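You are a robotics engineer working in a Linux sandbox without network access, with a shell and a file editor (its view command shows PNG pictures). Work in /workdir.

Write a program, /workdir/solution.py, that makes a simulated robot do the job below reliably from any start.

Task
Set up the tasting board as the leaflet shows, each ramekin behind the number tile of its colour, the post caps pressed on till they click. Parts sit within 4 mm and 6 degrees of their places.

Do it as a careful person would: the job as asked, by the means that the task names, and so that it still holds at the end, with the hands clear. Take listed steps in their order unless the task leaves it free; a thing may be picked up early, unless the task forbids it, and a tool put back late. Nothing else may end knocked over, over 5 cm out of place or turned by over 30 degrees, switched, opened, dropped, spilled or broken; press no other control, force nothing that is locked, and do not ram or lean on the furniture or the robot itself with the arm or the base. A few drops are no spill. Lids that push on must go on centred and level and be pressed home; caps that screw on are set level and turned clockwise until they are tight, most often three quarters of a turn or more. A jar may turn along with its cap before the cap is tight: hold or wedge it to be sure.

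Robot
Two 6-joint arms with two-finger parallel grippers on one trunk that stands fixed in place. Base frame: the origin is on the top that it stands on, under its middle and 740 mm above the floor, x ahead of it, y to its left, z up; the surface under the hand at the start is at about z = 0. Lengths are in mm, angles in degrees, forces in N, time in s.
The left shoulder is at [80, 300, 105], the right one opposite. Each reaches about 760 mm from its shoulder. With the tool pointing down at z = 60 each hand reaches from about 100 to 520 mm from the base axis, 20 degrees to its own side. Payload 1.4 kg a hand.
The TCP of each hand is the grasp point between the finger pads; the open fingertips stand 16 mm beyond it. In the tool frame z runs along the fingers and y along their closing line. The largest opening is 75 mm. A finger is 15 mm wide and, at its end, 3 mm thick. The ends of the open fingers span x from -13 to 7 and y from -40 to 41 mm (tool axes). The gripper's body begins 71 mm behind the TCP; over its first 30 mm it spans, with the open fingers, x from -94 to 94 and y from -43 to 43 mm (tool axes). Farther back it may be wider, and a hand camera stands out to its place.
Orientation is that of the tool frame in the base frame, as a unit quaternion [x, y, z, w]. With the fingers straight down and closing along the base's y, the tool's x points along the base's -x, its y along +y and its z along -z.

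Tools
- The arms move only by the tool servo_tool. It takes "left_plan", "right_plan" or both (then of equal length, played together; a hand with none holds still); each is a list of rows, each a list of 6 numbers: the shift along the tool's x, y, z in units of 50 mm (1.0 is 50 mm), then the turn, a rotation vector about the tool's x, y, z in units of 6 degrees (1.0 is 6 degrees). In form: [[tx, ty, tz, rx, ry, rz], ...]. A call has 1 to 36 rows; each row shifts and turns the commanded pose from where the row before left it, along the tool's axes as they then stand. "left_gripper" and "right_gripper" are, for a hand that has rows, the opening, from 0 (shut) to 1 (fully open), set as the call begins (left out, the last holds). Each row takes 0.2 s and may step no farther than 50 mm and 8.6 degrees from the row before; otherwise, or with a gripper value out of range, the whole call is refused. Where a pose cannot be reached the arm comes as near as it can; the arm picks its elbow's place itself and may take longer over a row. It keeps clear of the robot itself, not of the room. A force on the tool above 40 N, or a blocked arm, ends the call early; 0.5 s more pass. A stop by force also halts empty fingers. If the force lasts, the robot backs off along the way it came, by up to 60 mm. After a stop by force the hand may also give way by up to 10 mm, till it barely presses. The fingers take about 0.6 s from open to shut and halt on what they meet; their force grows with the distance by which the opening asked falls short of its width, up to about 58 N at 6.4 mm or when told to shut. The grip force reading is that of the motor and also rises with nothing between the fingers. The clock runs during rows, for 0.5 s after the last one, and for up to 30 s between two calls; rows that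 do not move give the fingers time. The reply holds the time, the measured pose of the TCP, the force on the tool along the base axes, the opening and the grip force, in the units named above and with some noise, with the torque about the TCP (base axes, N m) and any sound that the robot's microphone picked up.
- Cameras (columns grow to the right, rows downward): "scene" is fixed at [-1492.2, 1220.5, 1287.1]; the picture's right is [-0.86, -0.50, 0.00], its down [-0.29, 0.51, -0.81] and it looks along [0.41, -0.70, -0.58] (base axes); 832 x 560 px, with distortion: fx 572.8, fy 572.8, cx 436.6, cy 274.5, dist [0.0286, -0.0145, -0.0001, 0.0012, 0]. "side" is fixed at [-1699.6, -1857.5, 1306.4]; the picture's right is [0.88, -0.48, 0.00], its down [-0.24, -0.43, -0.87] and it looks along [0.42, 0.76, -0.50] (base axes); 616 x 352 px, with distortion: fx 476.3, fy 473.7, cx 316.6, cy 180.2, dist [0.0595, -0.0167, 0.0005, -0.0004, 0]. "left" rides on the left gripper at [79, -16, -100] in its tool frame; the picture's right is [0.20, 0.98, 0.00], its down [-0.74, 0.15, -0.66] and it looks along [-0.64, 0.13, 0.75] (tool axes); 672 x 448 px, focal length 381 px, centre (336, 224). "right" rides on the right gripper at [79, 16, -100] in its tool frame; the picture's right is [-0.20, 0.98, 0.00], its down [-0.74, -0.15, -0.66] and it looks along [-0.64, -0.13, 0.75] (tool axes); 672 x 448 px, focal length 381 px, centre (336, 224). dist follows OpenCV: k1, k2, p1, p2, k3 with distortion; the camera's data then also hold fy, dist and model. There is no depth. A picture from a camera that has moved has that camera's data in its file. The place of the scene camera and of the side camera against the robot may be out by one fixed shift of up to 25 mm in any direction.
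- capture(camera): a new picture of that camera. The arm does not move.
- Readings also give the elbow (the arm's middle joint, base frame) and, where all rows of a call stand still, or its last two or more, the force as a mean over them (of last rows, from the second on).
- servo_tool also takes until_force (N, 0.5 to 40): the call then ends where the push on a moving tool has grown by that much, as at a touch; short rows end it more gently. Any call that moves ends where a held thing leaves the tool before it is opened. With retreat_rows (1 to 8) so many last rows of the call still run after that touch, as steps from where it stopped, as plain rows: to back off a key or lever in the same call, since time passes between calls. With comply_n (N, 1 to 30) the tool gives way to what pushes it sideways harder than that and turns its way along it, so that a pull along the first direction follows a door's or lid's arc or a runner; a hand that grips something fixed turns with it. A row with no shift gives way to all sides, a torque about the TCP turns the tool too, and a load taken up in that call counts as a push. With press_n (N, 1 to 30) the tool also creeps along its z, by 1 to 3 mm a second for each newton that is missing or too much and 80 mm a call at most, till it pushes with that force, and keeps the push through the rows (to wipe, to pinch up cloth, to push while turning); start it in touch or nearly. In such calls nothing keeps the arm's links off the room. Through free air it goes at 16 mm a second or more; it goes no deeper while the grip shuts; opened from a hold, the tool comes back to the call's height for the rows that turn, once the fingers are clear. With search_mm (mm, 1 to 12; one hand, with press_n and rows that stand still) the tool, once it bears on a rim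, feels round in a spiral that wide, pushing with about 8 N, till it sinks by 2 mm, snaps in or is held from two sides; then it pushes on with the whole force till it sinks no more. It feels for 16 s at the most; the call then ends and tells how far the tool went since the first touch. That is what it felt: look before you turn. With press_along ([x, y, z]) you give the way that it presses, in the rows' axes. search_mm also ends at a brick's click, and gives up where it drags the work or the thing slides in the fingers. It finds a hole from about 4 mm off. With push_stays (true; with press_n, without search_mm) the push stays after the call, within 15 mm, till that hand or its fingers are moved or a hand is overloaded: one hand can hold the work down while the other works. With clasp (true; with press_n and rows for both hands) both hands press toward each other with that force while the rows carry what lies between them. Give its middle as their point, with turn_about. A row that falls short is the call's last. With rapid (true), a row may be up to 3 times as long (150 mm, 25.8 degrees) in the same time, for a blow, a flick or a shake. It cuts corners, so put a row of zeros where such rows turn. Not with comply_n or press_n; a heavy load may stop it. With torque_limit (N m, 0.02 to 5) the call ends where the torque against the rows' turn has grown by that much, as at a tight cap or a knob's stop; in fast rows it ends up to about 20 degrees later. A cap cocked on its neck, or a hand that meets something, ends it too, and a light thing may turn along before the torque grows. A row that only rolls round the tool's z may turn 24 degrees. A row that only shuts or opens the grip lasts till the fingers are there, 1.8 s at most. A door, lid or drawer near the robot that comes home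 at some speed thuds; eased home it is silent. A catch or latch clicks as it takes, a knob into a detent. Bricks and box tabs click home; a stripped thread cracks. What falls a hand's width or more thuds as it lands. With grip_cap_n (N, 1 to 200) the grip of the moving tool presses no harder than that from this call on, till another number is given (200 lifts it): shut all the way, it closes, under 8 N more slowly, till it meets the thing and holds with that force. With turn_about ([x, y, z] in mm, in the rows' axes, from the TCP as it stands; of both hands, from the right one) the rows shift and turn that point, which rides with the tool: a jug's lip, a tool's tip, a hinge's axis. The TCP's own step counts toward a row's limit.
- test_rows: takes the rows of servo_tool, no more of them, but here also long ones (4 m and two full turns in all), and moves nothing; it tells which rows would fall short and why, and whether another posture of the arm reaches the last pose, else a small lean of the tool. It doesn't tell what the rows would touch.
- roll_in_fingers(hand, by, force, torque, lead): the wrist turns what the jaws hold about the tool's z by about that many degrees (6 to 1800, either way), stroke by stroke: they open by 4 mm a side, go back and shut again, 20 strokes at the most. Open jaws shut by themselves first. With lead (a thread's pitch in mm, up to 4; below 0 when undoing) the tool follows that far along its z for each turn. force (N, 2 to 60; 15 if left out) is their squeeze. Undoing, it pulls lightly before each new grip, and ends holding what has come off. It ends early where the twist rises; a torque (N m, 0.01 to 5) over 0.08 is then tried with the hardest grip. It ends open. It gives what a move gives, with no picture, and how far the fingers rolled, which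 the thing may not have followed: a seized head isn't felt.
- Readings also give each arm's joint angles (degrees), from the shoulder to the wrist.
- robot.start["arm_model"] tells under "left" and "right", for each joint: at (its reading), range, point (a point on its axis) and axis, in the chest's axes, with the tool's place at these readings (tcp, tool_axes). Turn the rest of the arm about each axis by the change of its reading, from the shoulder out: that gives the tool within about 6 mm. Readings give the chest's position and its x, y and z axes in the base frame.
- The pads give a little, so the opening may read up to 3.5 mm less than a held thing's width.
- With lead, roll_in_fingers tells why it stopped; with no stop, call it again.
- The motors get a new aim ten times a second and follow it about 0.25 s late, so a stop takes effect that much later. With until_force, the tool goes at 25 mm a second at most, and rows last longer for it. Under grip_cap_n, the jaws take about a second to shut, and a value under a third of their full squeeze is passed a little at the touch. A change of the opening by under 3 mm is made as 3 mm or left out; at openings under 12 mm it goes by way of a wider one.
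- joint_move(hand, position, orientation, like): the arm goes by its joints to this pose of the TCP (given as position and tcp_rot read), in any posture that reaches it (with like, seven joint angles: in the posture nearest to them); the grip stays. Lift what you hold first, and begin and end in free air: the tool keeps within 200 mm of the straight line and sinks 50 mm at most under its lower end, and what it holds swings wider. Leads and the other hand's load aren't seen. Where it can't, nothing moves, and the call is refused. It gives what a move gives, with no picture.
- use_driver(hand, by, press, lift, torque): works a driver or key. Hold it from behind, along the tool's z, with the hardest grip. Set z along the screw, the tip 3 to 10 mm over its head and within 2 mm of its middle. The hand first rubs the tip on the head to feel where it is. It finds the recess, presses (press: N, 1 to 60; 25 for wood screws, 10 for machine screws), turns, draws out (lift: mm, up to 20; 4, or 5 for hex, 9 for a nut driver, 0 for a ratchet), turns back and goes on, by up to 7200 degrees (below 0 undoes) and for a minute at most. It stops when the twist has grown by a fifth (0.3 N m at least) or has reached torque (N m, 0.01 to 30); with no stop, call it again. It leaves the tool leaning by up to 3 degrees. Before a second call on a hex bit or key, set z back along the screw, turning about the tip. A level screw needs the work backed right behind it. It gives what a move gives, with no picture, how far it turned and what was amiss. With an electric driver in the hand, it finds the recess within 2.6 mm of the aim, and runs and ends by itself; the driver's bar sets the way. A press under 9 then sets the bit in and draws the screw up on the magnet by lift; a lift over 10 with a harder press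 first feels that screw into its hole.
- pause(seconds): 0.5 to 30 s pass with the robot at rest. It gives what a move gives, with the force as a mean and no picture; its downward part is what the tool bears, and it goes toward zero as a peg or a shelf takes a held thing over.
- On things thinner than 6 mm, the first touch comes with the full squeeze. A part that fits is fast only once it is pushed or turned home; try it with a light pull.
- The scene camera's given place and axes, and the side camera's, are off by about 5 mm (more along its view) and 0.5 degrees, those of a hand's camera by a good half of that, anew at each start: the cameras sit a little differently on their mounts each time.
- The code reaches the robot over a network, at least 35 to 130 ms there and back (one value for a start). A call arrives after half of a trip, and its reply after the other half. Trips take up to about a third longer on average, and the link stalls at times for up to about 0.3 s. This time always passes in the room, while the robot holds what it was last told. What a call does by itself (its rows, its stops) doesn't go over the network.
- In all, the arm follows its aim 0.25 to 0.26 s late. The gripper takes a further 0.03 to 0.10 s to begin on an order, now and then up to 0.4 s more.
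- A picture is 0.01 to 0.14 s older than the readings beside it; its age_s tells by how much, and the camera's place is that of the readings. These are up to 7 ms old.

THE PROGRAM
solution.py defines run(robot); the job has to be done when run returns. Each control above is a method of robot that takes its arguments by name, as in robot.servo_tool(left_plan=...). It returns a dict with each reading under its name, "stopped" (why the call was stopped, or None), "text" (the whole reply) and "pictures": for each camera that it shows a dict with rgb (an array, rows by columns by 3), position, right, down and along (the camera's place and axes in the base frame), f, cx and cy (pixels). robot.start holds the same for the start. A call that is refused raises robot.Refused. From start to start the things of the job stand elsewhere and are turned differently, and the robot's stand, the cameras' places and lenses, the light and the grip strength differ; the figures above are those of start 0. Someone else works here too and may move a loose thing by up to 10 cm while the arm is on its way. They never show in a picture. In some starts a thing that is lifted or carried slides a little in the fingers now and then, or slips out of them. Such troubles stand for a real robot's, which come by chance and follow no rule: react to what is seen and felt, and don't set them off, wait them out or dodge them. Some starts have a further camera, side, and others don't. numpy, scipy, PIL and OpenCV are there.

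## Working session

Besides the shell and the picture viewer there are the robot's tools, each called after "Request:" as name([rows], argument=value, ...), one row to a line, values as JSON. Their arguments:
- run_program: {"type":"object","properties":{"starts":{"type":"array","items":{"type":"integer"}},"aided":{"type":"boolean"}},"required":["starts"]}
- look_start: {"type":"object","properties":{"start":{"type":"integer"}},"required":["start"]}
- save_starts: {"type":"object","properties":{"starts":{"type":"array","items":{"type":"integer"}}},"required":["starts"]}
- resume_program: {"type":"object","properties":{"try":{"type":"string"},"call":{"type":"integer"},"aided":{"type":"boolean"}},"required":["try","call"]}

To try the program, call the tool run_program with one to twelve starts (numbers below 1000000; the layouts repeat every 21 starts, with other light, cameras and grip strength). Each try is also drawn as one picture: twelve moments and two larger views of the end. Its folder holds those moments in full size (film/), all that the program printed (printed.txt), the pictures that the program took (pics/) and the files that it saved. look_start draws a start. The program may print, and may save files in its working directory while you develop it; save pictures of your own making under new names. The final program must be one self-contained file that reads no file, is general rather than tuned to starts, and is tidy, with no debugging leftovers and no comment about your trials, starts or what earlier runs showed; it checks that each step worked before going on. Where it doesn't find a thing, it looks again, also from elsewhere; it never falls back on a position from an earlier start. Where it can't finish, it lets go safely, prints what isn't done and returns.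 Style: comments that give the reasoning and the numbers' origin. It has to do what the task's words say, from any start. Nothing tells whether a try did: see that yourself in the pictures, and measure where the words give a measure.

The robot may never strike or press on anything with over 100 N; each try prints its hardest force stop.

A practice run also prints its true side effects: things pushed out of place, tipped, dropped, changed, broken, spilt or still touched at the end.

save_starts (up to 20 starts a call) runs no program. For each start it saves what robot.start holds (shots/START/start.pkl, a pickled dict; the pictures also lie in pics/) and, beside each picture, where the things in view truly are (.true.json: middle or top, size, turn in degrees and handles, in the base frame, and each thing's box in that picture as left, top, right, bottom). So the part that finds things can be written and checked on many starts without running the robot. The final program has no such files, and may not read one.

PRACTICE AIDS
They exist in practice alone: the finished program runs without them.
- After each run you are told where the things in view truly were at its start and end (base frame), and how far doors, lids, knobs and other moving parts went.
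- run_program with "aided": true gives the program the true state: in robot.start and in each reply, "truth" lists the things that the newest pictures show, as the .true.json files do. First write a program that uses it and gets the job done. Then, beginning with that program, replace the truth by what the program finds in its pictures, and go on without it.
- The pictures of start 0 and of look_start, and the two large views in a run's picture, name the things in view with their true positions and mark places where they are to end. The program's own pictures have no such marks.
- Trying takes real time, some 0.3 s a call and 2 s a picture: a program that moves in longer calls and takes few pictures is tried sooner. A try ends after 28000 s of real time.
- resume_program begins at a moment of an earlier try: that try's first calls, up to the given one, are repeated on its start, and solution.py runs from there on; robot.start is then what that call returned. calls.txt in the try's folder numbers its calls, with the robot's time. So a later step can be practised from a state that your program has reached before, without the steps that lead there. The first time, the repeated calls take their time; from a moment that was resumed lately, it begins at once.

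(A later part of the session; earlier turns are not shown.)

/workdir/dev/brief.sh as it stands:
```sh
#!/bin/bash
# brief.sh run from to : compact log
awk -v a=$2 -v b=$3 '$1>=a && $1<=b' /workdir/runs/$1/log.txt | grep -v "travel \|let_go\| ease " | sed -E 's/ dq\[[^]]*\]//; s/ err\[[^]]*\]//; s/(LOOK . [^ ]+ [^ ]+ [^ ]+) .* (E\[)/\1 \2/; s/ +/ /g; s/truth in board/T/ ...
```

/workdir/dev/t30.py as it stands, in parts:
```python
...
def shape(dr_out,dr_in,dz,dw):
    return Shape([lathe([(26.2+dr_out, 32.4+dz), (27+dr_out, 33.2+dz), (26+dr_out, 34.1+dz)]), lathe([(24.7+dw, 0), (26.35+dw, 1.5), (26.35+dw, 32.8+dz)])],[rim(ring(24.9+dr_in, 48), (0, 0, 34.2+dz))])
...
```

Request:
run_program(starts=[68,71,100,101,102,103,104,105,106,107,108,109], aided=true)

```text
start 68: the program ran to its end; ended at 576 s after 261 calls; force stops 0; side effects: none; picture: runs/030_start68/film.png
truly, at the start (base frame, mm): tasting board middle [412.0, 14.0, 12.0], turned -93.0 degrees; tasting ramekin middle [465.0, 253.0, 17.0], turned -74.0 degrees; number tile middle [226.0, -34.0, 23.0], turned -107.0 degrees; tasting spoon middle [324.0, -327.0, 70.0], turned -102.0 degrees; tasting ramekin middle [349.0, 247.0, 17.0], turned -63.0 degrees; number tile middle [183.0, -172.0, 23.0], turned -107.0 degrees; tasting spoon middle [383.0, -340.0, 70.0], turned -102.0 degrees; tasting ramekin middle [478.0, 360.0, 17.0], turned -86.0 degrees; number tile middle [247.0, 35.0, 23.0], turned -107.0 degrees; tasting spoon middle [442.0, -352.0, 70.0], turned -102.0 degrees; tasting ramekin middle [384.0, 361.0, 17.0], turned -98.0 degrees; number tile middle [204.0, -103.0, 23.0], turned -107.0 degrees; tasting spoon middle [500.0, -365.0, 70.0], turned -102.0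 degrees; rail post middle [314.0, -212.0, 49.0], turned -128.0 degrees; rail post middle [371.0, -256.0, 49.0], turned -128.0 degrees; spoon rail middle [298.0, 21.0, 6.0], turned -93.0 degrees
truly, at the end (base frame, mm): 
Not in place: rail x 1, cap x 2, spoon x 4, tile x 4; no way is found to get every rail to its place

start 71: the program ran to its end; ended at 778 s after 285 calls; force stops 3, the hardest at 47 N; side effects: none; picture: runs/030_start71/film.png
truly, at the start (base frame, mm): tasting board middle [362.0, 23.0, 12.0], turned -90.0 degrees; tasting ramekin middle [414.0, 266.0, 17.0], turned -92.0 degrees; number tile middle [201.0, 26.0, 23.0], turned -94.0 degrees; tasting spoon middle [256.0, -369.0, 70.0], turned -63.0 degrees; tasting ramekin middle [334.0, 273.0, 17.0], turned -115.0 degrees; number tile middle [191.0, -118.0, 23.0], turned -94.0 degrees; tasting spoon middle [310.0, -341.0, 70.0], turned -65.0 degrees; tasting ramekin middle [513.0, 350.0, 17.0], turned -124.0 degrees; number tile middle [205.0, 98.0, 23.0], turned -94.0 degrees; tasting spoon middle [365.0, -316.0, 70.0], turned -63.0 degrees; tasting ramekin middle [411.0, 363.0, 17.0], turned -62.0 degrees; number tile middle [196.0, -46.0, 23.0], turned -94.0 degrees; tasting spoon middle [417.0, -289.0, 70.0], turned -4.0 degrees; rail post middle [283.0, -205.0, 49.0], turned -94.0 degrees; rail post middle [355.0, -209.0, 49.0], turned -94.0 degrees; spoon rail middle [249.0, 64.0, 6.0], turned -93.0 degrees
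truly, at the end (base frame, mm): tasting board middle [362.0, 23.0, 12.0], turned -90.0 degrees; tasting ramekin middle [356.0, 138.0, 33.0], turned -123.0 degrees; number tile middle [201.0, 26.0, 23.0], turned -94.0 degrees; tasting spoon middle [257.0, -369.0, 70.0], turned -63.0 degrees; tasting ramekin middle [356.0, 62.0, 33.0], turned -160.0 degrees; number tile middle [191.0, -118.0, 23.0], turned -94.0 degrees; tasting spoon middle [310.0, -341.0, 70.0], turned -65.0 degrees; tasting ramekin middle [356.0, -14.0, 33.0], turned -169.0 degrees; number tile middle [205.0, 98.0, 23.0], turned -94.0 degrees; tasting spoon middle [365.0, -316.0, 70.0], turned -63.0 degrees; tasting ramekin middle [357.0, -90.0, 33.0], turned -138.0 degrees; number tile middle [196.0, -46.0, 23.0], turned -94.0 degrees; tasting spoon middle [418.0, -289.0, 70.0], turned -4.0 degrees; rail post middle [414.0, 179.0, 53.0], turned -1.0 degrees; rail post middle [414.0, -133.0, 53.0], turned -90.0 degrees; spoon rail middle [356.0, 68.0, 56.0], turned -90.0 degrees
Not in place: rail x 1, cap x 2, spoon x 4, tile x 4; the rail can't be found

start 100: the program ran to its end; ended at 1018 s after 420 calls; force stops 0; side effects: none; picture: runs/030_start100/film.png
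truly, at the start (base frame, mm): tasting board middle [442.0, 33.0, 12.0], turned -78.0 degrees; tasting ramekin middle [437.0, 319.0, 17.0], turned -79.0 degrees; number tile middle [323.0, 31.0, 23.0], turned -85.0 degrees; tasting spoon middle [354.0, -322.0, 70.0], turned -65.0 degrees; tasting ramekin middle [257.0, 168.0, 17.0], turned -78.0 degrees; number tile middle [336.0, -112.0, 23.0], turned -85.0 degrees; tasting spoon middle [406.0, -295.0, 70.0], turned 0.0 degrees; tasting ramekin middle [560.0, 437.0, 17.0], turned -103.0 degrees; number tile middle [316.0, 103.0, 23.0], turned -85.0 degrees; tasting spoon middle [463.0, -271.0, 70.0], turned -65.0 degrees; tasting ramekin middle [365.0, 268.0, 17.0], turned -104.0 degrees; number tile middle [330.0, -40.0, 23.0], turned -85.0 degrees; tasting spoon middle [518.0, -246.0, 70.0], turned -66.0 degrees; rail post middle [435.0, -187.0, 49.0], turned -81.0 degrees; rail post middle [506.0, -176.0, 49.0], turned -81.0 degrees; spoon rail middle [173.0, -40.0, 6.0], turned -66.0 degrees
truly, at the end (base frame, mm): tasting board middle [442.0, 33.0, 12.0], turned -78.0 degrees; tasting ramekin middle [412.0, 143.0, 33.0], turned -114.0 degrees; number tile middle [326.0, 31.0, 23.0], turned -85.0 degrees; tasting spoon middle [354.0, -321.0, 70.0], turned -65.0 degrees; tasting ramekin middle [427.0, 69.0, 33.0], turned -81.0 degrees; number tile middle [336.0, -112.0, 23.0], turned -85.0 degrees; tasting spoon middle [406.0, -295.0, 70.0], turned 0.0 degrees; tasting ramekin middle [443.0, -4.0, 33.0], turned -155.0 degrees; number tile middle [316.0, 103.0, 23.0], turned -84.0 degrees; tasting spoon middle [463.0, -271.0, 70.0], turned -65.0 degrees; tasting ramekin middle [460.0, -80.0, 33.0],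 turned -151.0 degrees; number tile middle [327.0, -42.0, 23.0], turned -85.0 degrees; tasting spoon middle [518.0, -246.0, 70.0], turned -66.0 degrees; rail post middle [461.0, 196.0, 53.0], turned 11.0 degrees; rail post middle [525.0, -109.0, 53.0], turned -78.0 degrees; spoon rail middle [493.0, 44.0, 80.0], turned -78.0 degrees
Not in place: cap x 2, spoon x 4, tile x 4; DEVDROP

start 101: the program ran to its end; ended at 953 s after 400 calls; force stops 0; side effects: none; picture: runs/030_start101/film.png
truly, at the start (base frame, mm): tasting board middle [484.0, 70.0, 12.0], turned -107.0 degrees; tasting ramekin middle [584.0, 300.0, 17.0], turned -111.0 degrees; number tile middle [304.0, 142.0, 23.0], turned -121.0 degrees; tasting spoon middle [279.0, -182.0, 70.0], turned -116.0 degrees; tasting ramekin middle [470.0, 325.0, 17.0], turned -98.0 degrees; number tile middle [229.0, 19.0, 23.0], turned -121.0 degrees; tasting spoon middle [333.0, -209.0, 70.0], turned -116.0 degrees; tasting ramekin middle [602.0, 414.0, 17.0], turned 84.0 degrees; number tile middle [341.0, 204.0, 23.0], turned -121.0 degrees; tasting spoon middle [386.0, -236.0, 70.0], turned -116.0 degrees; tasting ramekin middle [515.0, 396.0, 17.0], turned -113.0 degrees; number tile middle [267.0, 80.0, 23.0], turned -121.0 degrees; tasting spoon middle [439.0, -266.0, 70.0], turned -118.0 degrees; rail post middle [346.0, -128.0, 49.0], turned -109.0 degrees; rail post middle [414.0, -152.0, 49.0], turned -109.0 degrees; spoon rail middle [381.0, 108.0, 6.0], turned -103.0 degrees
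truly, at the end (base frame, mm): tasting board middle [484.0, 70.0, 12.0], turned -107.0 degrees; tasting ramekin middle [510.0, 182.0, 33.0], turned -125.0 degrees; number tile middle [304.0, 142.0, 23.0], turned -121.0 degrees; tasting spoon middle [279.0, -182.0, 70.0], turned -116.0 degrees; tasting ramekin middle [488.0, 109.0, 33.0], turned -116.0 degrees; number tile middle [229.0, 19.0, 23.0], turned -121.0 degrees; tasting spoon middle [333.0, -209.0, 70.0], turned -116.0 degrees; tasting ramekin middle [468.0, 35.0, 33.0], turned 53.0 degrees; number tile middle [341.0, 204.0, 23.0], turned -121.0 degrees; tasting spoon middle [386.0, -236.0, 70.0], turned -116.0 degrees; tasting ramekin middle [446.0, -38.0, 33.0], turned -158.0 degrees; number tile middle [267.0, 80.0, 23.0], turned -121.0 degrees; tasting spoon middle [439.0, -266.0, 70.0], turned -118.0 degrees; rail post middle [578.0, 205.0, 53.0], turned -107.0 degrees; rail post middle [489.0, -94.0, 53.0], turned -107.0 degrees; spoon rail middle [533.0, 56.0, 80.0], turned -107.0 degrees
Not in place: cap x 2, spoon x 4, tile x 4; DEVDROP

start 102: the program ran to its end; ended at 908 s after 384 calls; force stops 0; side effects: none; picture: runs/030_start102/film.png
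truly, at the start (base frame, mm): tasting board middle [401.0, 32.0, 12.0], turned -78.0 degrees; tasting ramekin middle [486.0, 325.0, 17.0], turned -83.0 degrees; number tile middle [258.0, 74.0, 23.0], turned -83.0 degrees; tasting spoon middle [377.0, -253.0, 70.0], turned -110.0 degrees; tasting ramekin middle [404.0, 264.0, 17.0], turned -77.0 degrees; number tile middle [276.0, -68.0, 23.0], turned -83.0 degrees; tasting spoon middle [434.0, -272.0, 70.0], turned -103.0 degrees; tasting ramekin middle [438.0, 429.0, 17.0], turned -91.0 degrees; number tile middle [248.0, 146.0, 23.0], turned -83.0 degrees; tasting spoon middle [490.0, -293.0, 70.0], turned -110.0 degrees; tasting ramekin middle [313.0, 318.0, 17.0], turned -79.0 degrees; number tile middle [267.0, 3.0, 23.0], turned -83.0 degrees; tasting spoon middle [546.0, -313.0, 70.0], turned -110.0 degrees; rail post middle [419.0, -185.0, 49.0], turned -83.0 degrees; rail post middle [490.0, -176.0, 49.0], turned -83.0 degrees; spoon rail middle [126.0, 31.0, 6.0], turned -98.0 degrees
truly, at the end (base frame, mm): tasting board middle [401.0, 32.0, 12.0], turned -78.0 degrees; tasting ramekin middle [371.0, 142.0, 33.0], turned -117.0 degrees; number tile middle [258.0, 74.0, 23.0], turned -83.0 degrees; tasting spoon middle [377.0, -253.0, 70.0], turned -110.0 degrees; tasting ramekin middle [387.0, 69.0, 33.0], turned -110.0 degrees; number tile middle [274.0, -68.0, 23.0], turned -83.0 degrees; tasting spoon middle [434.0, -272.0, 70.0], turned -103.0 degrees; tasting ramekin middle [403.0, -6.0, 33.0], turned -158.0 degrees; number tile middle [248.0, 146.0, 23.0], turned -83.0 degrees; tasting spoon middle [490.0, -293.0, 70.0], turned -110.0 degrees; tasting ramekin middle [419.0, -81.0, 33.0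], turned -128.0 degrees; number tile middle [265.0, 3.0, 23.0], turned -83.0 degrees; tasting spoon middle [546.0, -313.0, 70.0], turned -110.0 degrees; rail post middle [421.0, 195.0, 53.0], turned 12.0 degrees; rail post middle [484.0, -110.0, 53.0], turned -78.0 degrees; spoon rail middle [452.0, 42.0, 80.0], turned -78.0 degrees
Not in place: cap x 2, spoon x 4, tile x 4; the rail can't be found

start 103: the program ran to its end; ended at 912 s after 389 calls; force stops 0; side effects: none; picture: runs/030_start103/film.png
truly, at the start (base frame, mm): tasting board middle [418.0, 25.0, 12.0], turned -76.0 degrees; tasting ramekin middle [560.0, 273.0, 17.0], turned -111.0 degrees; number tile middle [273.0, 34.0, 23.0], turned -83.0 degrees; tasting spoon middle [448.0, -375.0, 70.0], turned -73.0 degrees; tasting ramekin middle [417.0, 254.0, 17.0], turned -91.0 degrees; number tile middle [290.0, -109.0, 23.0], turned -83.0 degrees; tasting spoon middle [505.0, -358.0, 70.0], turned -73.0 degrees; tasting ramekin middle [514.0, 356.0, 17.0], turned -103.0 degrees; number tile middle [264.0, 106.0, 23.0], turned -83.0 degrees; tasting spoon middle [563.0, -341.0, 70.0], turned -73.0 degrees; tasting ramekin middle [350.0, 355.0, 17.0], turned -100.0 degrees; number tile middle [282.0, -37.0, 23.0], turned -83.0 degrees; tasting spoon middle [620.0, -324.0, 70.0], turned -73.0 degrees; rail post middle [431.0, -198.0, 49.0], turned -98.0 degrees; rail post middle [502.0, -207.0, 49.0], turned -98.0 degrees; spoon rail middle [241.0, -119.0, 6.0], turned 97.0 degrees
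truly, at the end (base frame, mm): tasting board middle [418.0, 25.0, 12.0], turned -76.0 degrees; tasting ramekin middle [383.0, 134.0, 33.0], turned -97.0 degrees; number tile middle [270.0, 34.0, 23.0], turned -83.0 degrees; tasting spoon middle [448.0, -375.0, 70.0], turned -73.0 degrees; tasting ramekin middle [402.0, 61.0, 33.0], turned -142.0 degrees; number tile middle [290.0, -109.0, 23.0], turned -83.0 degrees; tasting spoon middle [505.0, -358.0, 70.0], turned -73.0 degrees; tasting ramekin middle [421.0, -13.0, 33.0], turned -151.0 degrees; number tile middle [262.0, 106.0, 23.0], turned -83.0 degrees; tasting spoon middle [563.0, -341.0, 70.0], turned -73.0 degrees; tasting ramekin middle [440.0, -86.0, 33.0], turned -162.0 degrees; number tile middle [284.0, -37.0, 23.0], turned -83.0 degrees; tasting spoon middle [620.0, -324.0, 70.0], turned -73.0 degrees; rail post middle [506.0, -114.0, 53.0], turned -76.0 degrees; rail post middle [430.0, 189.0, 53.0], turned -76.0 degrees; spoon rail middle [468.0, 37.0, 80.0], turned 104.0 degrees
Not in place: cap x 2, spoon x 4, tile x 4; DEVDROP

start 104: the program ran to its end; ended at 508 s after 241 calls; force stops 0; side effects: none; picture: runs/030_start104/film.png
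truly, at the start (base frame, mm): tasting board middle [423.0, -33.0, 12.0], turned -86.0 degrees; tasting ramekin middle [489.0, 257.0, 17.0], turned -87.0 degrees; number tile middle [232.0, 76.0, 23.0], turned -89.0 degrees; tasting spoon middle [346.0, -330.0, 70.0], turned -87.0 degrees; tasting ramekin middle [373.0, 198.0, 17.0], turned -72.0 degrees; number tile middle [234.0, -68.0, 23.0], turned -89.0 degrees; tasting spoon middle [406.0, -327.0, 70.0], turned -87.0 degrees; tasting ramekin middle [503.0, 363.0, 17.0], turned -98.0 degrees; number tile middle [231.0, 148.0, 23.0], turned -89.0 degrees; tasting spoon middle [465.0, -324.0, 70.0], turned -87.0 degrees; tasting ramekin middle [330.0, 306.0, 17.0], turned -83.0 degrees; number tile middle [233.0, 4.0, 23.0], turned -89.0 degrees; tasting spoon middle [525.0, -322.0, 70.0], turned -87.0 degrees; rail post middle [396.0, -248.0, 49.0], turned -92.0 degrees; rail post middle [468.0, -251.0, 49.0], turned -92.0 degrees; spoon rail middle [306.0, 17.0, 6.0], turned -86.0 degrees
truly, at the end (base frame, mm): tasting board middle [423.0, -33.0, 12.0], turned -86.0 degrees; tasting ramekin middle [410.0, 81.0, 33.0], turned -143.0 degrees; number tile middle [232.0, 76.0, 23.0], turned -89.0 degrees; tasting spoon middle [346.0, -330.0, 70.0], turned -87.0 degrees; tasting ramekin middle [414.0, 5.0, 33.0], turned -94.0 degrees; number tile middle [234.0, -68.0, 23.0], turned -89.0 degrees; tasting spoon middle [406.0, -327.0, 70.0], turned -87.0 degrees; tasting ramekin middle [420.0, -71.0, 33.0], turned -152.0 degrees; number tile middle [231.0, 148.0, 23.0], turned -89.0 degrees; tasting spoon middle [465.0, -324.0, 70.0], turned -87.0 degrees; tasting ramekin middle [425.0, -147.0, 33.0], turned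 -135.0 degrees; number tile middle [233.0, 4.0, 23.0], turned -89.0 degrees; tasting spoon middle [525.0, -322.0, 70.0], turned -87.0 degrees; rail post middle [464.0, 126.0, 53.0], turned -86.0 degrees; rail post middle [485.0, -185.0, 53.0], turned -86.0 degrees; spoon rail middle [308.0, 17.0, 6.0], turned -85.0 degrees
answer
Refused: row 1 steps farther than a row can; nothing moved

start 105: the program ran to its end; ended at 792 s after 350 calls; force stops 0; side effects: none; picture: runs/030_start105/film.png
truly, at the start (base frame, mm): tasting board middle [449.0, 32.0, 12.0], turned -82.0 degrees; tasting ramekin middle [483.0, 275.0, 17.0], turned -99.0 degrees; number tile middle [250.0, 114.0, 23.0], turned -98.0 degrees; tasting spoon middle [441.0, -375.0, 70.0], turned -59.0 degrees; tasting ramekin middle [398.0, 273.0, 17.0], turned -71.0 degrees; number tile middle [229.0, -28.0, 23.0], turned -98.0 degrees; tasting spoon middle [493.0, -345.0, 70.0], turned -59.0 degrees; tasting ramekin middle [460.0, 357.0, 17.0], turned -81.0 degrees; tasting spoon middle [544.0, -314.0, 70.0], turned -59.0 degrees; tasting ramekin middle [333.0, 373.0, 17.0], turned -88.0 degrees; number tile middle [239.0, 43.0, 23.0], turned -98.0 degrees; tasting spoon middle [596.0, -284.0, 70.0], turned -59.0 degrees; rail post middle [441.0, -183.0, 49.0], turned -87.0 degrees; rail post middle [512.0, -179.0, 49.0], turned -87.0 degrees; spoon rail middle [343.0, 16.0, 6.0], turned -84.0 degrees; post cap middle [236.0, 259.0, 9.0], turned -103.0 degrees
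truly, at the end (base frame, mm): tasting board middle [449.0, 32.0, 12.0], turned -82.0 degrees; tasting ramekin middle [427.0, 144.0, 33.0], turned -121.0 degrees; tasting spoon middle [441.0, -375.0, 70.0], turned -59.0 degrees; tasting ramekin middle [437.0, 69.0, 33.0], turned -108.0 degrees; number tile middle [229.0, -28.0, 23.0], turned -98.0 degrees; tasting spoon middle [493.0, -345.0, 70.0], turned -59.0 degrees; tasting ramekin middle [448.0, -6.0, 33.0], turned -118.0 degrees; tasting spoon middle [544.0, -314.0, 70.0], turned -59.0 degrees; tasting ramekin middle [458.0, -82.0, 33.0], turned -139.0 degrees; number tile middle [239.0, 43.0, 23.0], turned -98.0 degrees; tasting spoon middle [596.0, -284.0, 70.0], turned -59.0 degrees; rail post middle [480.0, 193.0, 53.0], turned 8.0 degrees; rail post middle [521.0, -117.0, 53.0], turned -82.0 degrees; spoon rail middle [500.0, 37.0, 80.0], turned -82.0 degrees; post cap middle [236.0, 259.0, 9.0], turned -103.0 degrees; post cap middle [310.0, 250.0, 9.0], turned -117.0 degrees
Not in place: post x 1, cap x 2, spoon x 4, tile x 4; DEVDROP

start 106: the program ran to its end; ended at 844 s after 337 calls; force stops 0; side effects: none; picture: runs/030_start106/film.png
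truly, at the start (base frame, mm): tasting board middle [432.0, -46.0, 12.0], turned -102.0 degrees; tasting ramekin middle [539.0, 176.0, 17.0], turned -91.0 degrees; number tile middle [300.0, 62.0, 23.0], turned -107.0 degrees; tasting spoon middle [418.0, -393.0, 70.0], turned -118.0 degrees; tasting ramekin middle [414.0, 192.0, 17.0], turned -101.0 degrees; number tile middle [258.0, -76.0, 23.0], turned -107.0 degrees; tasting spoon middle [471.0, -421.0, 70.0], turned -118.0 degrees; tasting ramekin middle [585.0, 284.0, 17.0], turned -86.0 degrees; number tile middle [321.0, 131.0, 23.0], turned -107.0 degrees; tasting spoon middle [524.0, -448.0, 70.0], turned -118.0 degrees; tasting ramekin middle [471.0, 301.0, 17.0], turned -65.0 degrees; number tile middle [279.0, -7.0, 23.0], turned -107.0 degrees; tasting spoon middle [578.0, -476.0, 70.0], turned -118.0 degrees; rail post middle [372.0, -283.0, 49.0], turned -123.0 degrees; rail post middle [432.0, -322.0, 49.0], turned -123.0 degrees; spoon rail middle [182.0, 125.0, 6.0], turned -116.0 degrees
truly, at the end (base frame, mm): tasting board middle [433.0, -46.0, 12.0], turned -102.0 degrees; tasting ramekin middle [449.0, 66.0, 33.0], turned -103.0 degrees; number tile middle [300.0, 62.0, 23.0], turned -107.0 degrees; tasting spoon middle [418.0, -393.0, 70.0], turned -118.0 degrees; tasting ramekin middle [435.0, -7.0, 33.0], turned -128.0 degrees; number tile middle [258.0, -76.0, 23.0], turned -107.0 degrees; tasting spoon middle [471.0, -421.0, 70.0], turned -118.0 degrees; tasting ramekin middle [418.0, -82.0, 33.0], turned -140.0 degrees; number tile middle [321.0, 131.0, 23.0], turned -107.0 degrees; tasting spoon middle [524.0, -448.0, 70.0], turned -118.0 degrees; tasting ramekin middle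 [404.0, -158.0, 33.0], turned -120.0 degrees; number tile middle [279.0, -7.0, 23.0], turned -107.0 degrees; tasting spoon middle [578.0, -476.0, 70.0], turned -118.0 degrees; rail post middle [452.0, -210.0, 53.0], turned -102.0 degrees; rail post middle [515.0, 96.0, 53.0], turned -12.0 degrees; spoon rail middle [483.0, -56.0, 80.0], turned -102.0 degrees
Not in place: cap x 2, spoon x 4, tile x 4; DEVDROP

start 107: the program ran to its end; ended at 464 s after 229 calls; force stops 0; side effects: none; picture: runs/030_start107/film.png
truly, at the start (base frame, mm): tasting board middle [428.0, -105.0, 12.0], turned -99.0 degrees; tasting ramekin middle [502.0, 129.0, 17.0], turned -128.0 degrees; number tile middle [277.0, -89.0, 23.0], turned -110.0 degrees; tasting ramekin middle [389.0, 138.0, 17.0], turned -101.0 degrees; number tile middle [228.0, -225.0, 23.0], turned -110.0 degrees; tasting spoon middle [259.0, -452.0, 70.0], turned -93.0 degrees; tasting ramekin middle [555.0, 237.0, 17.0], turned -104.0 degrees; number tile middle [301.0, -21.0, 23.0], turned -110.0 degrees; tasting spoon middle [319.0, -456.0, 70.0], turned -93.0 degrees; tasting ramekin middle [451.0, 243.0, 17.0], turned -106.0 degrees; number tile middle [253.0, -157.0, 23.0], turned -110.0 degrees; tasting spoon middle [379.0, -459.0, 70.0], turned -93.0 degrees; rail post middle [320.0, -370.0, 49.0], turned -94.0 degrees; rail post middle [392.0, -374.0, 49.0], turned -94.0 degrees; spoon rail middle [197.0, 84.0, 6.0], turned -103.0 degrees; post cap middle [326.0, 245.0, 9.0], turned -164.0 degrees
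truly, at the end (base frame, mm): tasting board middle [428.0, -105.0, 12.0], turned -99.0 degrees; tasting ramekin middle [441.0, 8.0, 33.0], turned -152.0 degrees; tasting spoon middle [200.0, -449.0, 70.0], turned -93.0 degrees; tasting ramekin middle [428.0, -66.0, 33.0], turned -107.0 degrees; number tile middle [228.0, -225.0, 23.0], turned -110.0 degrees; tasting spoon middle [259.0, -452.0, 70.0], turned -93.0 degrees; tasting ramekin middle [416.0, -141.0, 33.0], turned -157.0 degrees; tasting spoon middle [319.0, -456.0, 70.0], turned -93.0 degrees; tasting ramekin middle [405.0, -217.0, 33.0], turned -146.0 degrees; number tile middle [253.0, -157.0, 23.0], turned -110.0 degrees; tasting spoon middle [379.0, -459.0, 70.0], turned -93.0 degrees; rail post middle [505.0, 40.0, 53.0], turned -9.0 degrees; rail post middle [454.0, -268.0, 53.0], turned -100.0 degrees; spoon rail middle [479.0, -113.0, 80.0], turned -99.0 degrees; post cap middle [282.0, 71.0, 9.0], turned -97.0 degrees; post cap middle [326.0, 245.0, 9.0], turned -164.0 degrees
Not in place: cap x 2, spoon x 4, tile x 4

start 108: the program ran to its end; ended at 631 s after 309 calls; force stops 0; side effects: none; picture: runs/030_start108/film.png
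truly, at the start (base frame, mm): tasting board middle [471.0, 95.0, 12.0], turned -100.0 degrees; tasting ramekin middle [560.0, 329.0, 17.0], turned -100.0 degrees; tasting spoon middle [293.0, -181.0, 70.0], turned -98.0 degrees; tasting ramekin middle [327.0, 297.0, 17.0], turned -133.0 degrees; number tile middle [290.0, -20.0, 23.0], turned -106.0 degrees; tasting spoon middle [352.0, -190.0, 70.0], turned -98.0 degrees; tasting ramekin middle [684.0, 395.0, 17.0], turned -110.0 degrees; number tile middle [350.0, 187.0, 23.0], turned -106.0 degrees; tasting spoon middle [412.0, -198.0, 70.0], turned -98.0 degrees; tasting ramekin middle [463.0, 431.0, 17.0], turned -66.0 degrees; number tile middle [310.0, 49.0, 23.0], turned -106.0 degrees; tasting spoon middle [471.0, -206.0, 70.0], turned -98.0 degrees; rail post middle [372.0, -100.0, 49.0], turned -104.0 degrees; rail post middle [442.0, -117.0, 49.0], turned -104.0 degrees; spoon rail middle [221.0, 81.0, 6.0], turned 72.0 degrees; post cap middle [428.0, 333.0, 9.0], turned -128.0 degrees
truly, at the end (base frame, mm): tasting board middle [471.0, 95.0, 12.0], turned -100.0 degrees; tasting ramekin middle [484.0, 209.0, 33.0], turned -113.0 degrees; tasting spoon middle [293.0, -181.0, 70.0], turned -98.0 degrees; tasting ramekin middle [471.0, 134.0, 33.0], turned -157.0 degrees; number tile middle [290.0, -20.0, 23.0], turned -106.0 degrees; tasting spoon middle [352.0, -190.0, 70.0], turned -98.0 degrees; tasting ramekin middle [459.0, 58.0, 33.0], turned 166.0 degrees; number tile middle [350.0, 187.0, 23.0], turned -106.0 degrees; tasting spoon middle [412.0, -198.0, 70.0], turned -98.0 degrees; tasting ramekin middle [445.0, -16.0, 33.0], turned -119.0 degrees; number tile middle [310.0, 49.0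, 23.0], turned -106.0 degrees; tasting spoon middle [471.0, -206.0, 70.0], turned -98.0 degrees; rail post middle [549.0, 240.0, 53.0], turned -100.0 degrees; rail post middle [496.0, -68.0, 53.0], turned -101.0 degrees; spoon rail middle [523.0, 86.0, 80.0], turned 80.0 degrees; post cap middle [428.0, 333.0, 9.0], turned -128.0 degrees
Not in place: cap x 2, spoon x 4, tile x 4; DEVDROP

start 109: the program ran to its end; ended at 437 s after 209 calls; force stops 0; side effects: none; picture: runs/030_start109/film.png
truly, at the start (base frame, mm): tasting board middle [441.0, 168.0, 12.0], turned -98.0 degrees; tasting ramekin middle [504.0, 416.0, 17.0], turned -103.0 degrees; number tile middle [231.0, 251.0, 23.0], turned -83.0 degrees; tasting spoon middle [273.0, -109.0, 70.0], turned -128.0 degrees; tasting ramekin middle [411.0, 420.0, 17.0], turned -112.0 degrees; number tile middle [249.0, 108.0, 23.0], turned -83.0 degrees; tasting spoon middle [320.0, -147.0, 70.0], turned -128.0 degrees; tasting ramekin middle [589.0, 499.0, 17.0], turned -107.0 degrees; number tile middle [222.0, 323.0, 23.0], turned -83.0 degrees; tasting spoon middle [367.0, -184.0, 70.0], turned -128.0 degrees; tasting ramekin middle [438.0, 517.0, 17.0], turned -91.0 degrees; number tile middle [240.0, 180.0, 23.0], turned -83.0 degrees; tasting spoon middle [414.0, -221.0, 70.0], turned -128.0 degrees; rail post middle [339.0, -41.0, 49.0], turned -91.0 degrees; rail post middle [411.0, -42.0, 49.0], turned -91.0 degrees; spoon rail middle [334.0, 192.0, 6.0], turned -97.0 degrees
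truly, at the end (base frame, mm): tasting board middle [441.0, 168.0, 12.0], turned -98.0 degrees; tasting ramekin middle [450.0, 282.0, 33.0], turned -125.0 degrees; number tile middle [231.0, 251.0, 23.0], turned -83.0 degrees; tasting spoon middle [273.0, -109.0, 70.0], turned -128.0 degrees; tasting ramekin middle [440.0, 207.0, 33.0], turned -134.0 degrees; number tile middle [249.0, 108.0, 23.0], turned -83.0 degrees; tasting spoon middle [320.0, -147.0, 70.0], turned -128.0 degrees; tasting ramekin middle [430.0, 131.0, 33.0], turned -146.0 degrees; number tile middle [222.0, 323.0, 23.0], turned -83.0 degrees; tasting spoon middle [367.0, -184.0, 70.0], turned -128.0 degrees; tasting ramekin middle [419.0, 56.0, 33.0], turned -167.0 degrees; number tile middle [240.0, 180.0, 23.0], turned -83.0 degrees; tasting spoon middle [414.0, -221.0, 70.0], turned -128.0 degrees; rail post middle [513.0, 315.0, 53.0], turned -8.0 degrees; rail post middle [472.0, 7.0, 53.0], turned -97.0 degrees; spoon rail middle [358.0, 190.0, 6.0], turned -97.0 degrees
Not in place: rail x 1, cap x 2, spoon x 4, tile x 4; no way is found to get every rail to its place
```

```bash
cd /workdir; python3 dev/summ.py 030 | sed -E 's/ [0-9]+:[LR]ram[0-9]+>\.*\+//g; s/no way is found to get every rail to its place/NOWAY/g'
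```

```text
start100 t=1018 real=2047  214:Rpos23>+ 244:Lpos47>.+ 282:Lrai35 !286[rail isn't where it was] regain:rail seek:rail 292:Lrai36> !303[DEVDROP] seek:rail 313:Lrai11> !328[DEVDROP] seek:rail 338:Rrai90> !351[DEVDROP] seek:rail 361:Rrai90> !375[DEVDROP] seek:rail regain:tile3 389:Lrai29>+ finish
start101 t=953 real=1895  138:Rpos18>+ 171:Lpos36>+ 201:Rrai42> !216[DEVDROP] seek:rail 224:Lrai0> !240[DEVDROP] seek:rail !252[rail can't be found] seek:rail 260:Lrai90> !275[DEVDROP] seek:rail 283:Lrai0> !298[DEVDROP] seek:rail 306:Rrai42>.........+ finish
start102 t=908 real=1731  30:Lram11> !41[pped in row 10 (left hand): held thing left tool] seek:ramekin 163:Rpos18>+ 196:Lpos42>+ 230:Lrai18> !246[DEVDROP] seek:rail 254:Lrai36> !268[DEVDROP] seek:rail 282:Lrai23> !295[DEVDROP] unload> !302[DEVDROP] seek:rail 314:Rrai90> seek:rail !346[rail can't be found] seek:rail 352:Lrai18>+ finish
start103 t=912 real=1698  30:Lram11 !34[ramekin isn't where it was] regain:ramekin seek:ramekin 145:Rpos24>+ 176:Rpos53>.+ 215:Lrai30> !229[DEVDROP] seek:rail regain:spoon 243:Lrai36> !256[DEVDROP] seek:rail regain:spoon 270:Lrai18>(thud) !282[DEVDROP] seek:rail regain:tile0 294:Lrai35>(thud) !309[DEVDROP] seek:rail regain:tile2 seek:tile2 325:Rrai90> seek:rail 354:Lrai29>+ finish
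start104 t=508 real=1035  122:Rpos18>+ 156:Rpos48>.......+ 229:Lrai35> TB@240
start105 t=792 real=1573  124:Rpos24>+ 150:Rpos12> 167:Lpos48>.+ 200:Lrai35 !205[rail isn't where it was] regain:rail seek:rail 211:Lrai36> !224[DEVDROP] seek:rail 232:Rrai42> !243[rail can't be put there as it is held] unload> !251[DEVDROP] unload> !259[DEVDROP] seek:rail 269:Lrai36> !284[DEVDROP] seek:rail 292:Lrai42>....+ finish
start106 t=844 real=1594  133:Rpos12>+ 160:Rpos47>+ 188:Rrai35> !203[DEVDROP] seek:rail !219[rail can't be found] seek:rail 227:Rrai30> !242[DEVDROP] seek:rail 252:Rrai30> !268[DEVDROP] seek:rail 282:Rrai42> !298[DEVDROP] seek:rail 308:Rrai36>+ finish
start107 t=464 real=951  128:Rpos11>.+ 161:Rpos41>.+ 197:Rrai29>+ finish
start108 t=631 real=1240  135:Rpos24>....+ 203:Lpos30>..+ 252:Rrai41> !268[DEVDROP] seek:rail 276:Rrai42>+ finish
start109 t=437 real=829  130:Lpos18>+ 158:Lpos30>+ 184:Rrai41> !199[DEVDROP] seek:rail !207[NOWAY]* finish
start68 t=576 real=1080  126:Rpos12>+ 154:Lpos54>+ 191:Rrai36> !205[DEVDROP] seek:rail 213:Lrai30> !228[DEVDROP] seek:rail 236:Rrai29> !251[DEVDROP] seek:rail !259[NOWAY]* finish
start71 t=778 real=1496  130:Rpos12>+ 153:Lpos35>+ 184:Lrai24> !199[DEVDROP] seek:rail 213:Lrai90 TEXT@218 !218[its limit at 47 N (readings are from after stop)] !218[NOWAY] 218:Lrai90 !223[its limit at 43 N (readings are from after stop)] !223[NOWAY] 223:Lrai90 !227[its limit at 44 N (readings are from after stop)] 227:Rrai90 !236[right arm stopped: something is in its way] 236:Rrai89 !243[right arm stopped: something is in its way] !243[NOWAY] 243:Rrai90 !249[right arm stopped: something is in its way] !249[NOWAY]* 249:Lrai90 !253[rail isn't where it was] regain:rail seek:rail !271[rail can't be found] seek:rail !283[rail can't be found] finish
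```

```bash
cd /workdir && grep -v "^[0-9 ]*   " runs/030_start104/log.txt | tail -22 | head -3 | cut -c1-200;  bash dev/brief.sh 030_start104 238 240 150 | head -5; echo; awk '$1>=210 && $1<=236' runs/030_start71/log.txt | grep -v "travel\|truth" | sed -E 's/(LOOK . [^ ]+ [^ ]+ [^ ]+ [^ ]+ [^ ]+) .*/\1/; s/ +/ /g' | cut -c1-170
```

```text
240 Traceback (most recent call last):
  File "/workdir/dev/harness.py", line 178, in main
  File "solution.py", line 6, in script
238 l follow n1 F [ 0 0 -6] E[-61.47 -168.03 -65.67 | -0.61 0.82 0.65]
240 TEXT stopped in row 6 (left hand): the held thing left the tool; the commanded pose is now the measured one ['stopped in row 6 (left hand): the he
240 Traceback (most recent call last):
240 END t=508 real=1035 wait=957 pics=57

210 l follow n5 dq[ 38.01 -22.34 39.39 -29.44 79.08 136.02] err[ 0.04 -0.21 0.44 0.47 -0.02 0.02] F [ 0 0 -1] 
211 LOOK l post:60/77 spoonS:57/67 rail:2/46! board:40/41 postS:12/21
211 inspect -> 0.09
211 find rail
211 locate rail 0.81
211 locate -> (0.0, array([577.39, 110.91, 21.87]))
212 l follow n1 dq[-24.69 9.41 -23.19 23.53 -30.04 -34.6 ] err[-0.38 -0.42 0.91 -0.61 0.21 0.09] F [-2 1 -2] 
213 LOOK l post:81/91 board:80/92 spoonS:74/82 postS:59/67 spoon:52/58
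213 locate rail 0.8
213 locate -> (np.float64(0.87), array([546.61, 132.12, 45.9 ]))
213 TRUE rail [-45. -6. 56.] yaw 0.0 tilt 0 est [-105.29 183.17 49.95] 158.1 axis [0.1 0.69 0.72]
213 at [550.75 131.52 50.2 ] axis [ 0.69 -0.1 0.72]
213 ==== PLAN rail t=424 real=814 wait=725 pics=59
213 take left rail grip(w11 p90)
214 l follow n3 dq[ 25.19 -24.65 55.5 -56.79 3.97 -110.99] err[-0.27 0.16 0.15 0.25 0.31 -0.5 ] F [1 0 1] 
215 l grip (21.6,) -> 22.0 F [-2 0 0] 
216 LOOK l post:87/89 board:46/52 
217 l follow n1 dq[ 0.1 -0.26 -0.19 -0.3 -0.35 0.52] err[ 0.06 0.2 0.17 0.01 -0.4 -0.05] F [ 1 -1 -1] 
218 TEXT stopped in row 10 (left hand): the force on the tool passed its limit at 47 N (the readings are from after the stop); the commanded pose is now the measured one 
218 l follow n7 dq[ -1. 21.76 -9.22 -13.08 -0.27 -0.63] err[ 1.49 -8.84 0.02 6.15 5.33 0.21] F [1 1 2] 
218 TROUBLE the left arm stopped: stopped in row 10 (left hand): the force on the tool passed its limit at 47 N (the readings are from after the stop); the commanded pose
218 MISHAP the left arm stopped: stopped in row 10 (left hand): the force on the tool passed its limit at 47 N (the readings are from after the stop); the commanded pose 
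218 ==== PLAN rail t=441 real=836 wait=746 pics=60
218 MISHAP no way is found to get every rail to its place
218 ==== PLAN rail t=441 real=837 wait=746 pics=60
218 take left rail grip(w11 p90)
219 l follow n1 dq[ -9.84 -14.95 8.69 7.33 -2.47 173.88] err[-1.02 1.02 1.19 -1.81 -2.07 -0.8 ] F [1 0 0] 
220 LOOK l post:104/113 board:61/66 postS:19/29 rail:16/30 ramekin2:28/67!
221 l follow n1 dq[ 0.89 -1.3 -1.34 2.28 2.53 0.92] err[ 0.33 -0.05 0.51 0.2 -0. 0.64] F [-1 0 -3] 
222 l follow n1 dq[-0.32 0.08 -0.5 -0.25 0.03 -0.7 ] err[ 0.09 -0.09 -0.14 0.25 -0.04 -0.11] F [0 0 0] 
223 TEXT stopped in row 9 (left hand): the force on the tool passed its limit at 43 N (the readings are from after the stop); the commanded pose is now the measured one [
223 l follow n8 dq[ -0.73 22.44 -8.5 -14.14 -0.51 -0.34] err[ -0.13 -10.16 2.3 11.88 -2.19 -2.45] F [ 0 -2 4] 
223 TROUBLE the left arm stopped: stopped in row 9 (left hand): the force on the tool passed its limit at 43 N (the readings are from after the stop); the commanded pose 
223 MISHAP the left arm stopped: stopped in row 9 (left hand): the force on the tool passed its limit at 43 N (the readings are from after the stop); the commanded pose i
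223 ==== PLAN rail t=456 real=859 wait=766 pics=61
223 MISHAP no way is found to get every rail to its place
223 ==== PLAN rail t=456 real=860 wait=766 pics=61
223 take left rail grip(w11 p90)
224 l follow n1 dq[ -6.03 -9.67 3.55 3.86 -11.14 -1.76] err[ 0.4 -0.64 2.24 -2.6 1.13 0.85] F [-2 3 0] 
225 LOOK l post:84/98 board:64/64 rail:16/34! ramekin2:33/73! ramekin1:32/61
226 l follow n1 dq[-0.35 0.69 -2.25 2.54 -1.23 -0.84] err[-0.15 0.37 -0.08 0.05 -0.15 0.01] F [-2 1 -2] 
227 TEXT stopped in row 10 (left hand): the force on the tool passed its limit at 44 N (the readings are from after the stop); the commanded pose is now the measured one 
227 l follow n7 dq[ 2.34 20.91 -8.27 -13.18 1.81 1.53] err[-1.78 -8.56 0.49 13.08 -2.56 -1.87] F [ 2 -2 4] 
227 TROUBLE the left arm stopped: stopped in row 10 (left hand): the force on the tool passed its limit at 44 N (the readings are from after the stop); the commanded pose
227 MISHAP the left arm stopped: stopped in row 10 (left hand): the force on the tool passed its limit at 44 N (the readings are from after the stop); the commanded pose 
227 ==== PLAN rail t=465 real=876 wait=779 pics=62
227 take right rail grip(w11 p90)
227 make_room left
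228 l follow n3 dq[ 26.02 -25.87 -10.72 60.56 4.27 -77.27] err[ 1.44 -0.39 2.41 -2.39 1.13 2.14] F [ 0 -2 0] 
229 r follow n3 dq[ 55.02 47.46 -28.2 -49.53 21.7 -46.39] err[ 0.43 1.26 -0.39 0.04 -0. -0.22] F [1 2 0] 
230 r grip (21.6,) -> 22.0 F [ 2 3 -1] 
231 LOOK r post:70/77 board:46/46 ramekin0:26/27 
232 r follow n1 dq[-0.75 -1.19 0.35 -0.07 0.13 0.08] err[-0.34 -0.95 0.39 -0.05 -0.09 -0.03] F [1 1 0] 
233 r follow n1 dq[ 0.45 0.94 -0.41 0.13 0.08 0.01] err[-0.23 -0.68 0.39 -0.12 0.41 -0.02] F [0 1 0] 
234 r follow n1 dq[ 0.24 0.68 -0.39 0.12 -0.59 0.05] err[-0.1 0.02 0.41 0.11 0.15 0.13] F [0 0 0] 
236 r follow n8 dq[ -5.63 19.33 -17.84 -3.51 -4.27 -4.3 ] err[ 2.81 -5.1 -0.76 5.12 3.12 0.84] F [1 4 2] 
236 TROUBLE the right arm stopped: something is in its way
236 MISHAP the right arm stopped: something is in its way
236 ==== PLAN rail t=491 real=912 wait=814 pics=63
236 take right rail grip(w11 p89)
```

```bash
cd /workdir && python3 - <<'E'
import cv2,glob
a=cv2.imread('runs/030_start71/ov/213.jpg');f=sorted(glob.glob('runs/030_start71/film/*'));print(f[-3:])
b=cv2.imread(f[-1]);print(b.shape)
h=600;cv2.imwrite('view/a.jpg',cv2.hconcat([cv2.resize(x,(x.shape[1]*h//x.shape[0],h)) for x in(a,b)]))
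E
grep -n "SHEET" src/*.py; sed -n 228,317p src/e_world.py;  bash dev/brief.sh 030_start71 198 210 190 | grep -v follow
```

```text
['runs/030_start71/film/09_465s.png', 'runs/030_start71/film/10_663s.png', 'runs/030_start71/film/11_778s.png']
(400, 640, 3)
src/c_shapes.py:216:SHEET = pose(R=turn(0, 62 * DEG))  # the leaflet is an A3 sheet that leans back, with a dark panel low on the right
src/c_shapes.py:236:    "leaflet": Shape([Piece(apply(SHEET, box(420, (0, 297), (-0.6, 0)).corners))],
src/c_shapes.py:237:                     [[edge] for edge in rim(oblong(171, 66.5), (101, 45.5, 0), 0, SHEET)]),
        slots = np.append(view.eye.parent.slots[18:], self.hands[view.hand].slots[18:])
        self.P[np.ix_(slots, slots)] += np.tile(np.eye(6), (2, 2)) * (0.5 * DEG) ** 2

    def see_fingers(self, view):
        """The fingers show where the camera really sits on its hand."""
        hand = self.hands[view.hand]
        both = Shape([Piece(p.corners + [0, side * hand.width / 2, 0]) for side in (-1, 1) for p in FINGERS[side].pieces])
        T, H = self.between(hand.camera, hand)
        others = Solids([item for item in view.hands if item[1] in SLIDES.values()])
        match = Match(view, both, T, H @ self.P @ H.T + doubt(0.3, 0.1, 0.1), others).run(self.rng)
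        if match.share > 0.5:
            self.measure(hand.camera, hand, match.T, match.information / 2, match.pull / 2)
        return match

    def expect(self, view, thing, spread=0):
        """Readies a search for the thing in the view, where and as widely as the filter expects it."""
        T, H = self.between(view.eye, thing)
        back = inv(self.where(view.eye))
        others = Solids([(owner, shape, back @ U) for owner, shape, U in self.placed([thing])] + view.hands)
        return Match(view, thing.shape, T, H @ self.P @ H.T + spread, others)

    def accept(self, thing, match):
        trust = TRUST.get(thing.kind, 1)
        self.measure(match.view.eye, thing, match.T, trust * match.information, trust * match.pull)

    def confirm(self, thing, views, most=5):
        """Fits the thing in the views that show most of it. Returns the marks found and sought."""
        counts = [self.expect(view, thing).count for view in views]
        found = sought = 0
        for k in np.argsort(counts)[::-1][:most]:
            match = self.expect(views[k], thing).run(self.rng)
            if match.count >= 20:
                found, sought = found + match.found, sought + match.sought
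                if match.share > 0.5 and match.surprise < 25:
                    self.accept(thing, match)
        return found, sought

    def unexplained(self, view):
        """A copy of the view without the edges of the things whose places are known."""
        marks = [view.place(m.T, m.points, m.directions) for m in (self.expect(view, t) for t, _, _ in self.placed())]
        uv, normal = (np.vstack([[-99, -99]] + [m[k] for m in marks]) for k in (0, 1))
        gap, k = KDTree(uv).query(view.points)
        keep, rest = (gap > 3) | (np.abs(((view.points - uv[k]) * normal[k]).sum(1)) > 1.3), copy(view)
        rest.points, rest.angles, rest.pixels, rest.cache = view.points[keep], view.angles[keep], view.pixels[keep], {}
        return rest

    def resting(self, shape, T, mm):
        """In which poses the shape touches the table or a thing, give or take some mm. What seems to
        be right on the leaflet is printed there."""
        leaflet = self.all("leaflet")
        ground, sheet = Solids(self.placed(leaflet)), Solids([(t, t.shape, t.T) for t in leaflet])
        ground.bar([[0, 0, 1, 0]])
        middles = T[:, :3] @ np.append(shape.centre, 1)
        return (np.abs(ground.gaps(shape, T, mm) + 2) < mm) & ((sheet.gap(middles) > 10) | (middles[:, 2] < 28)).all(0)

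    def rate(self, shape, views, T, shifts, reach):
        """How well the views together bear out each of the poses with each of the shifts."""
        score, worth = 0, 1
        for view in views:
            back = inv(self.where(view.eye))
            more = view.evidence(shape, back @ T, shifts @ back[:3, :3].T, reach)
            score, worth = score + more[0], worth + more[1]
        return (score / np.sqrt(worth)[:, None]).astype(np.float16)  # there may be 40 million of them

    def sweep(self, shape, views, low, high, yaws, rests=(np.eye(4),), count=4):
        """The likeliest poses of a shape anywhere between the corners low and high, turned anyhow
        within yaws: a coarse grid first, then ever finer tries round the best. If it has several
        ways to rest, it may also lie at any slant and height between them."""
        step, taken, fallen, arm = 8, Solids(self.placed()), len(rests) > 1, shape.radius
        spin = np.arange(*yaws, min(0.4, 1.4 * step / arm)) if yaws[1] > yaws[0] else np.array(yaws[:1])
        blocks = np.stack(np.meshgrid(*[np.arange(a + 28, b + 32, 8 * step) for a, b in zip(low, high)], [0]), -1)
        T = (pose(blocks.reshape(-1, 1, 1, 3), turn(2, spin[:, None])) @ rests).reshape(-1, 4, 4)
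        shifts = np.stack(np.meshgrid(*[np.arange(-3.5, 4) * step] * 2, [0]), -1).reshape(-1, 3)
        arms = np.linalg.norm((shape.corners - shape.centre)[:, None] * (1 - np.eye(3)), axis=2).max(0)
        about, freedom = pose(shape.centre), np.array([1, 1, fallen, fallen, fallen, len(spin) > 1]) / [1, 1, 1, *arms]
        for reach, keep, apart in [(12, 96, 12), (7, 56, 7)] + [(5, 40, 7)] * fallen + [(4, count, 1.2 * min(25, arm))]:
            score = np.vstack([self.rate(shape, views, batch, shifts, reach) for batch in batches(T, 20000)])
            top = np.argsort(-score.max(1))[:20000]
            best = np.argsort(-score[top].ravel())[:20000]
            T = shifted(T[top[best // len(shifts)]], shifts[best % len(shifts)])
            middles = T[:, :3] @ np.append(shape.centre, 1)
            spots = np.hstack([middles, 0.7 * arm * T[:, :3, :3].reshape(-1, 9)])
            peaks, free = [], (taken.gap(middles) > -4 * fallen).all(0) & (self.resting(shape, T, 2 * reach) if fallen else True)
            while free.any() and len(peaks) < keep * (1 + fallen):
                peaks.append(free.argmax())
                free &= np.linalg.norm(spots - spots[peaks[-1]], axis=1) > apart
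            found, jitter = T[peaks], twist(self.rng.standard_normal((40 + 60 * fallen, 6)) * freedom * reach / 3)
            T, shifts = (found[:, None] @ about @ jitter @ inv(about)).reshape(-1, 4, 4), np.zeros((1, 3))
        return list(found)

199 TROUBLE DEVDROP
199 MISHAP DEVDROP
200 l grip (0, 60) -> 0.0 F [-9 6 -5] 
201 seek rail
201 lodged rail at[ 0. 52. 74.]
201 inspect rail
203 LOOK l rail:34/115! board:22/38 post:23/29 ramekin2:7/58! ramekin1:2/47! 
205 LOOK l rail:33/116! board:84/94 post:39/46 post:34/41 ramekin2:57/106 ramekin3:51/98 ramekin1:34/85! ramekin0:27/66! postS:13/13 
205 inspect -> 0.3
205 find rail
207 LOOK l board:46/48 post:36/36 ramekin2:37/53 
207 locate rail 0.8
207 locate -> (np.float64(0.86), array([554.77, 107.52, 72.19]))
207 inspect rail 2 2
209 LOOK l post:81/86 rail:5/58! board:28/28 
```

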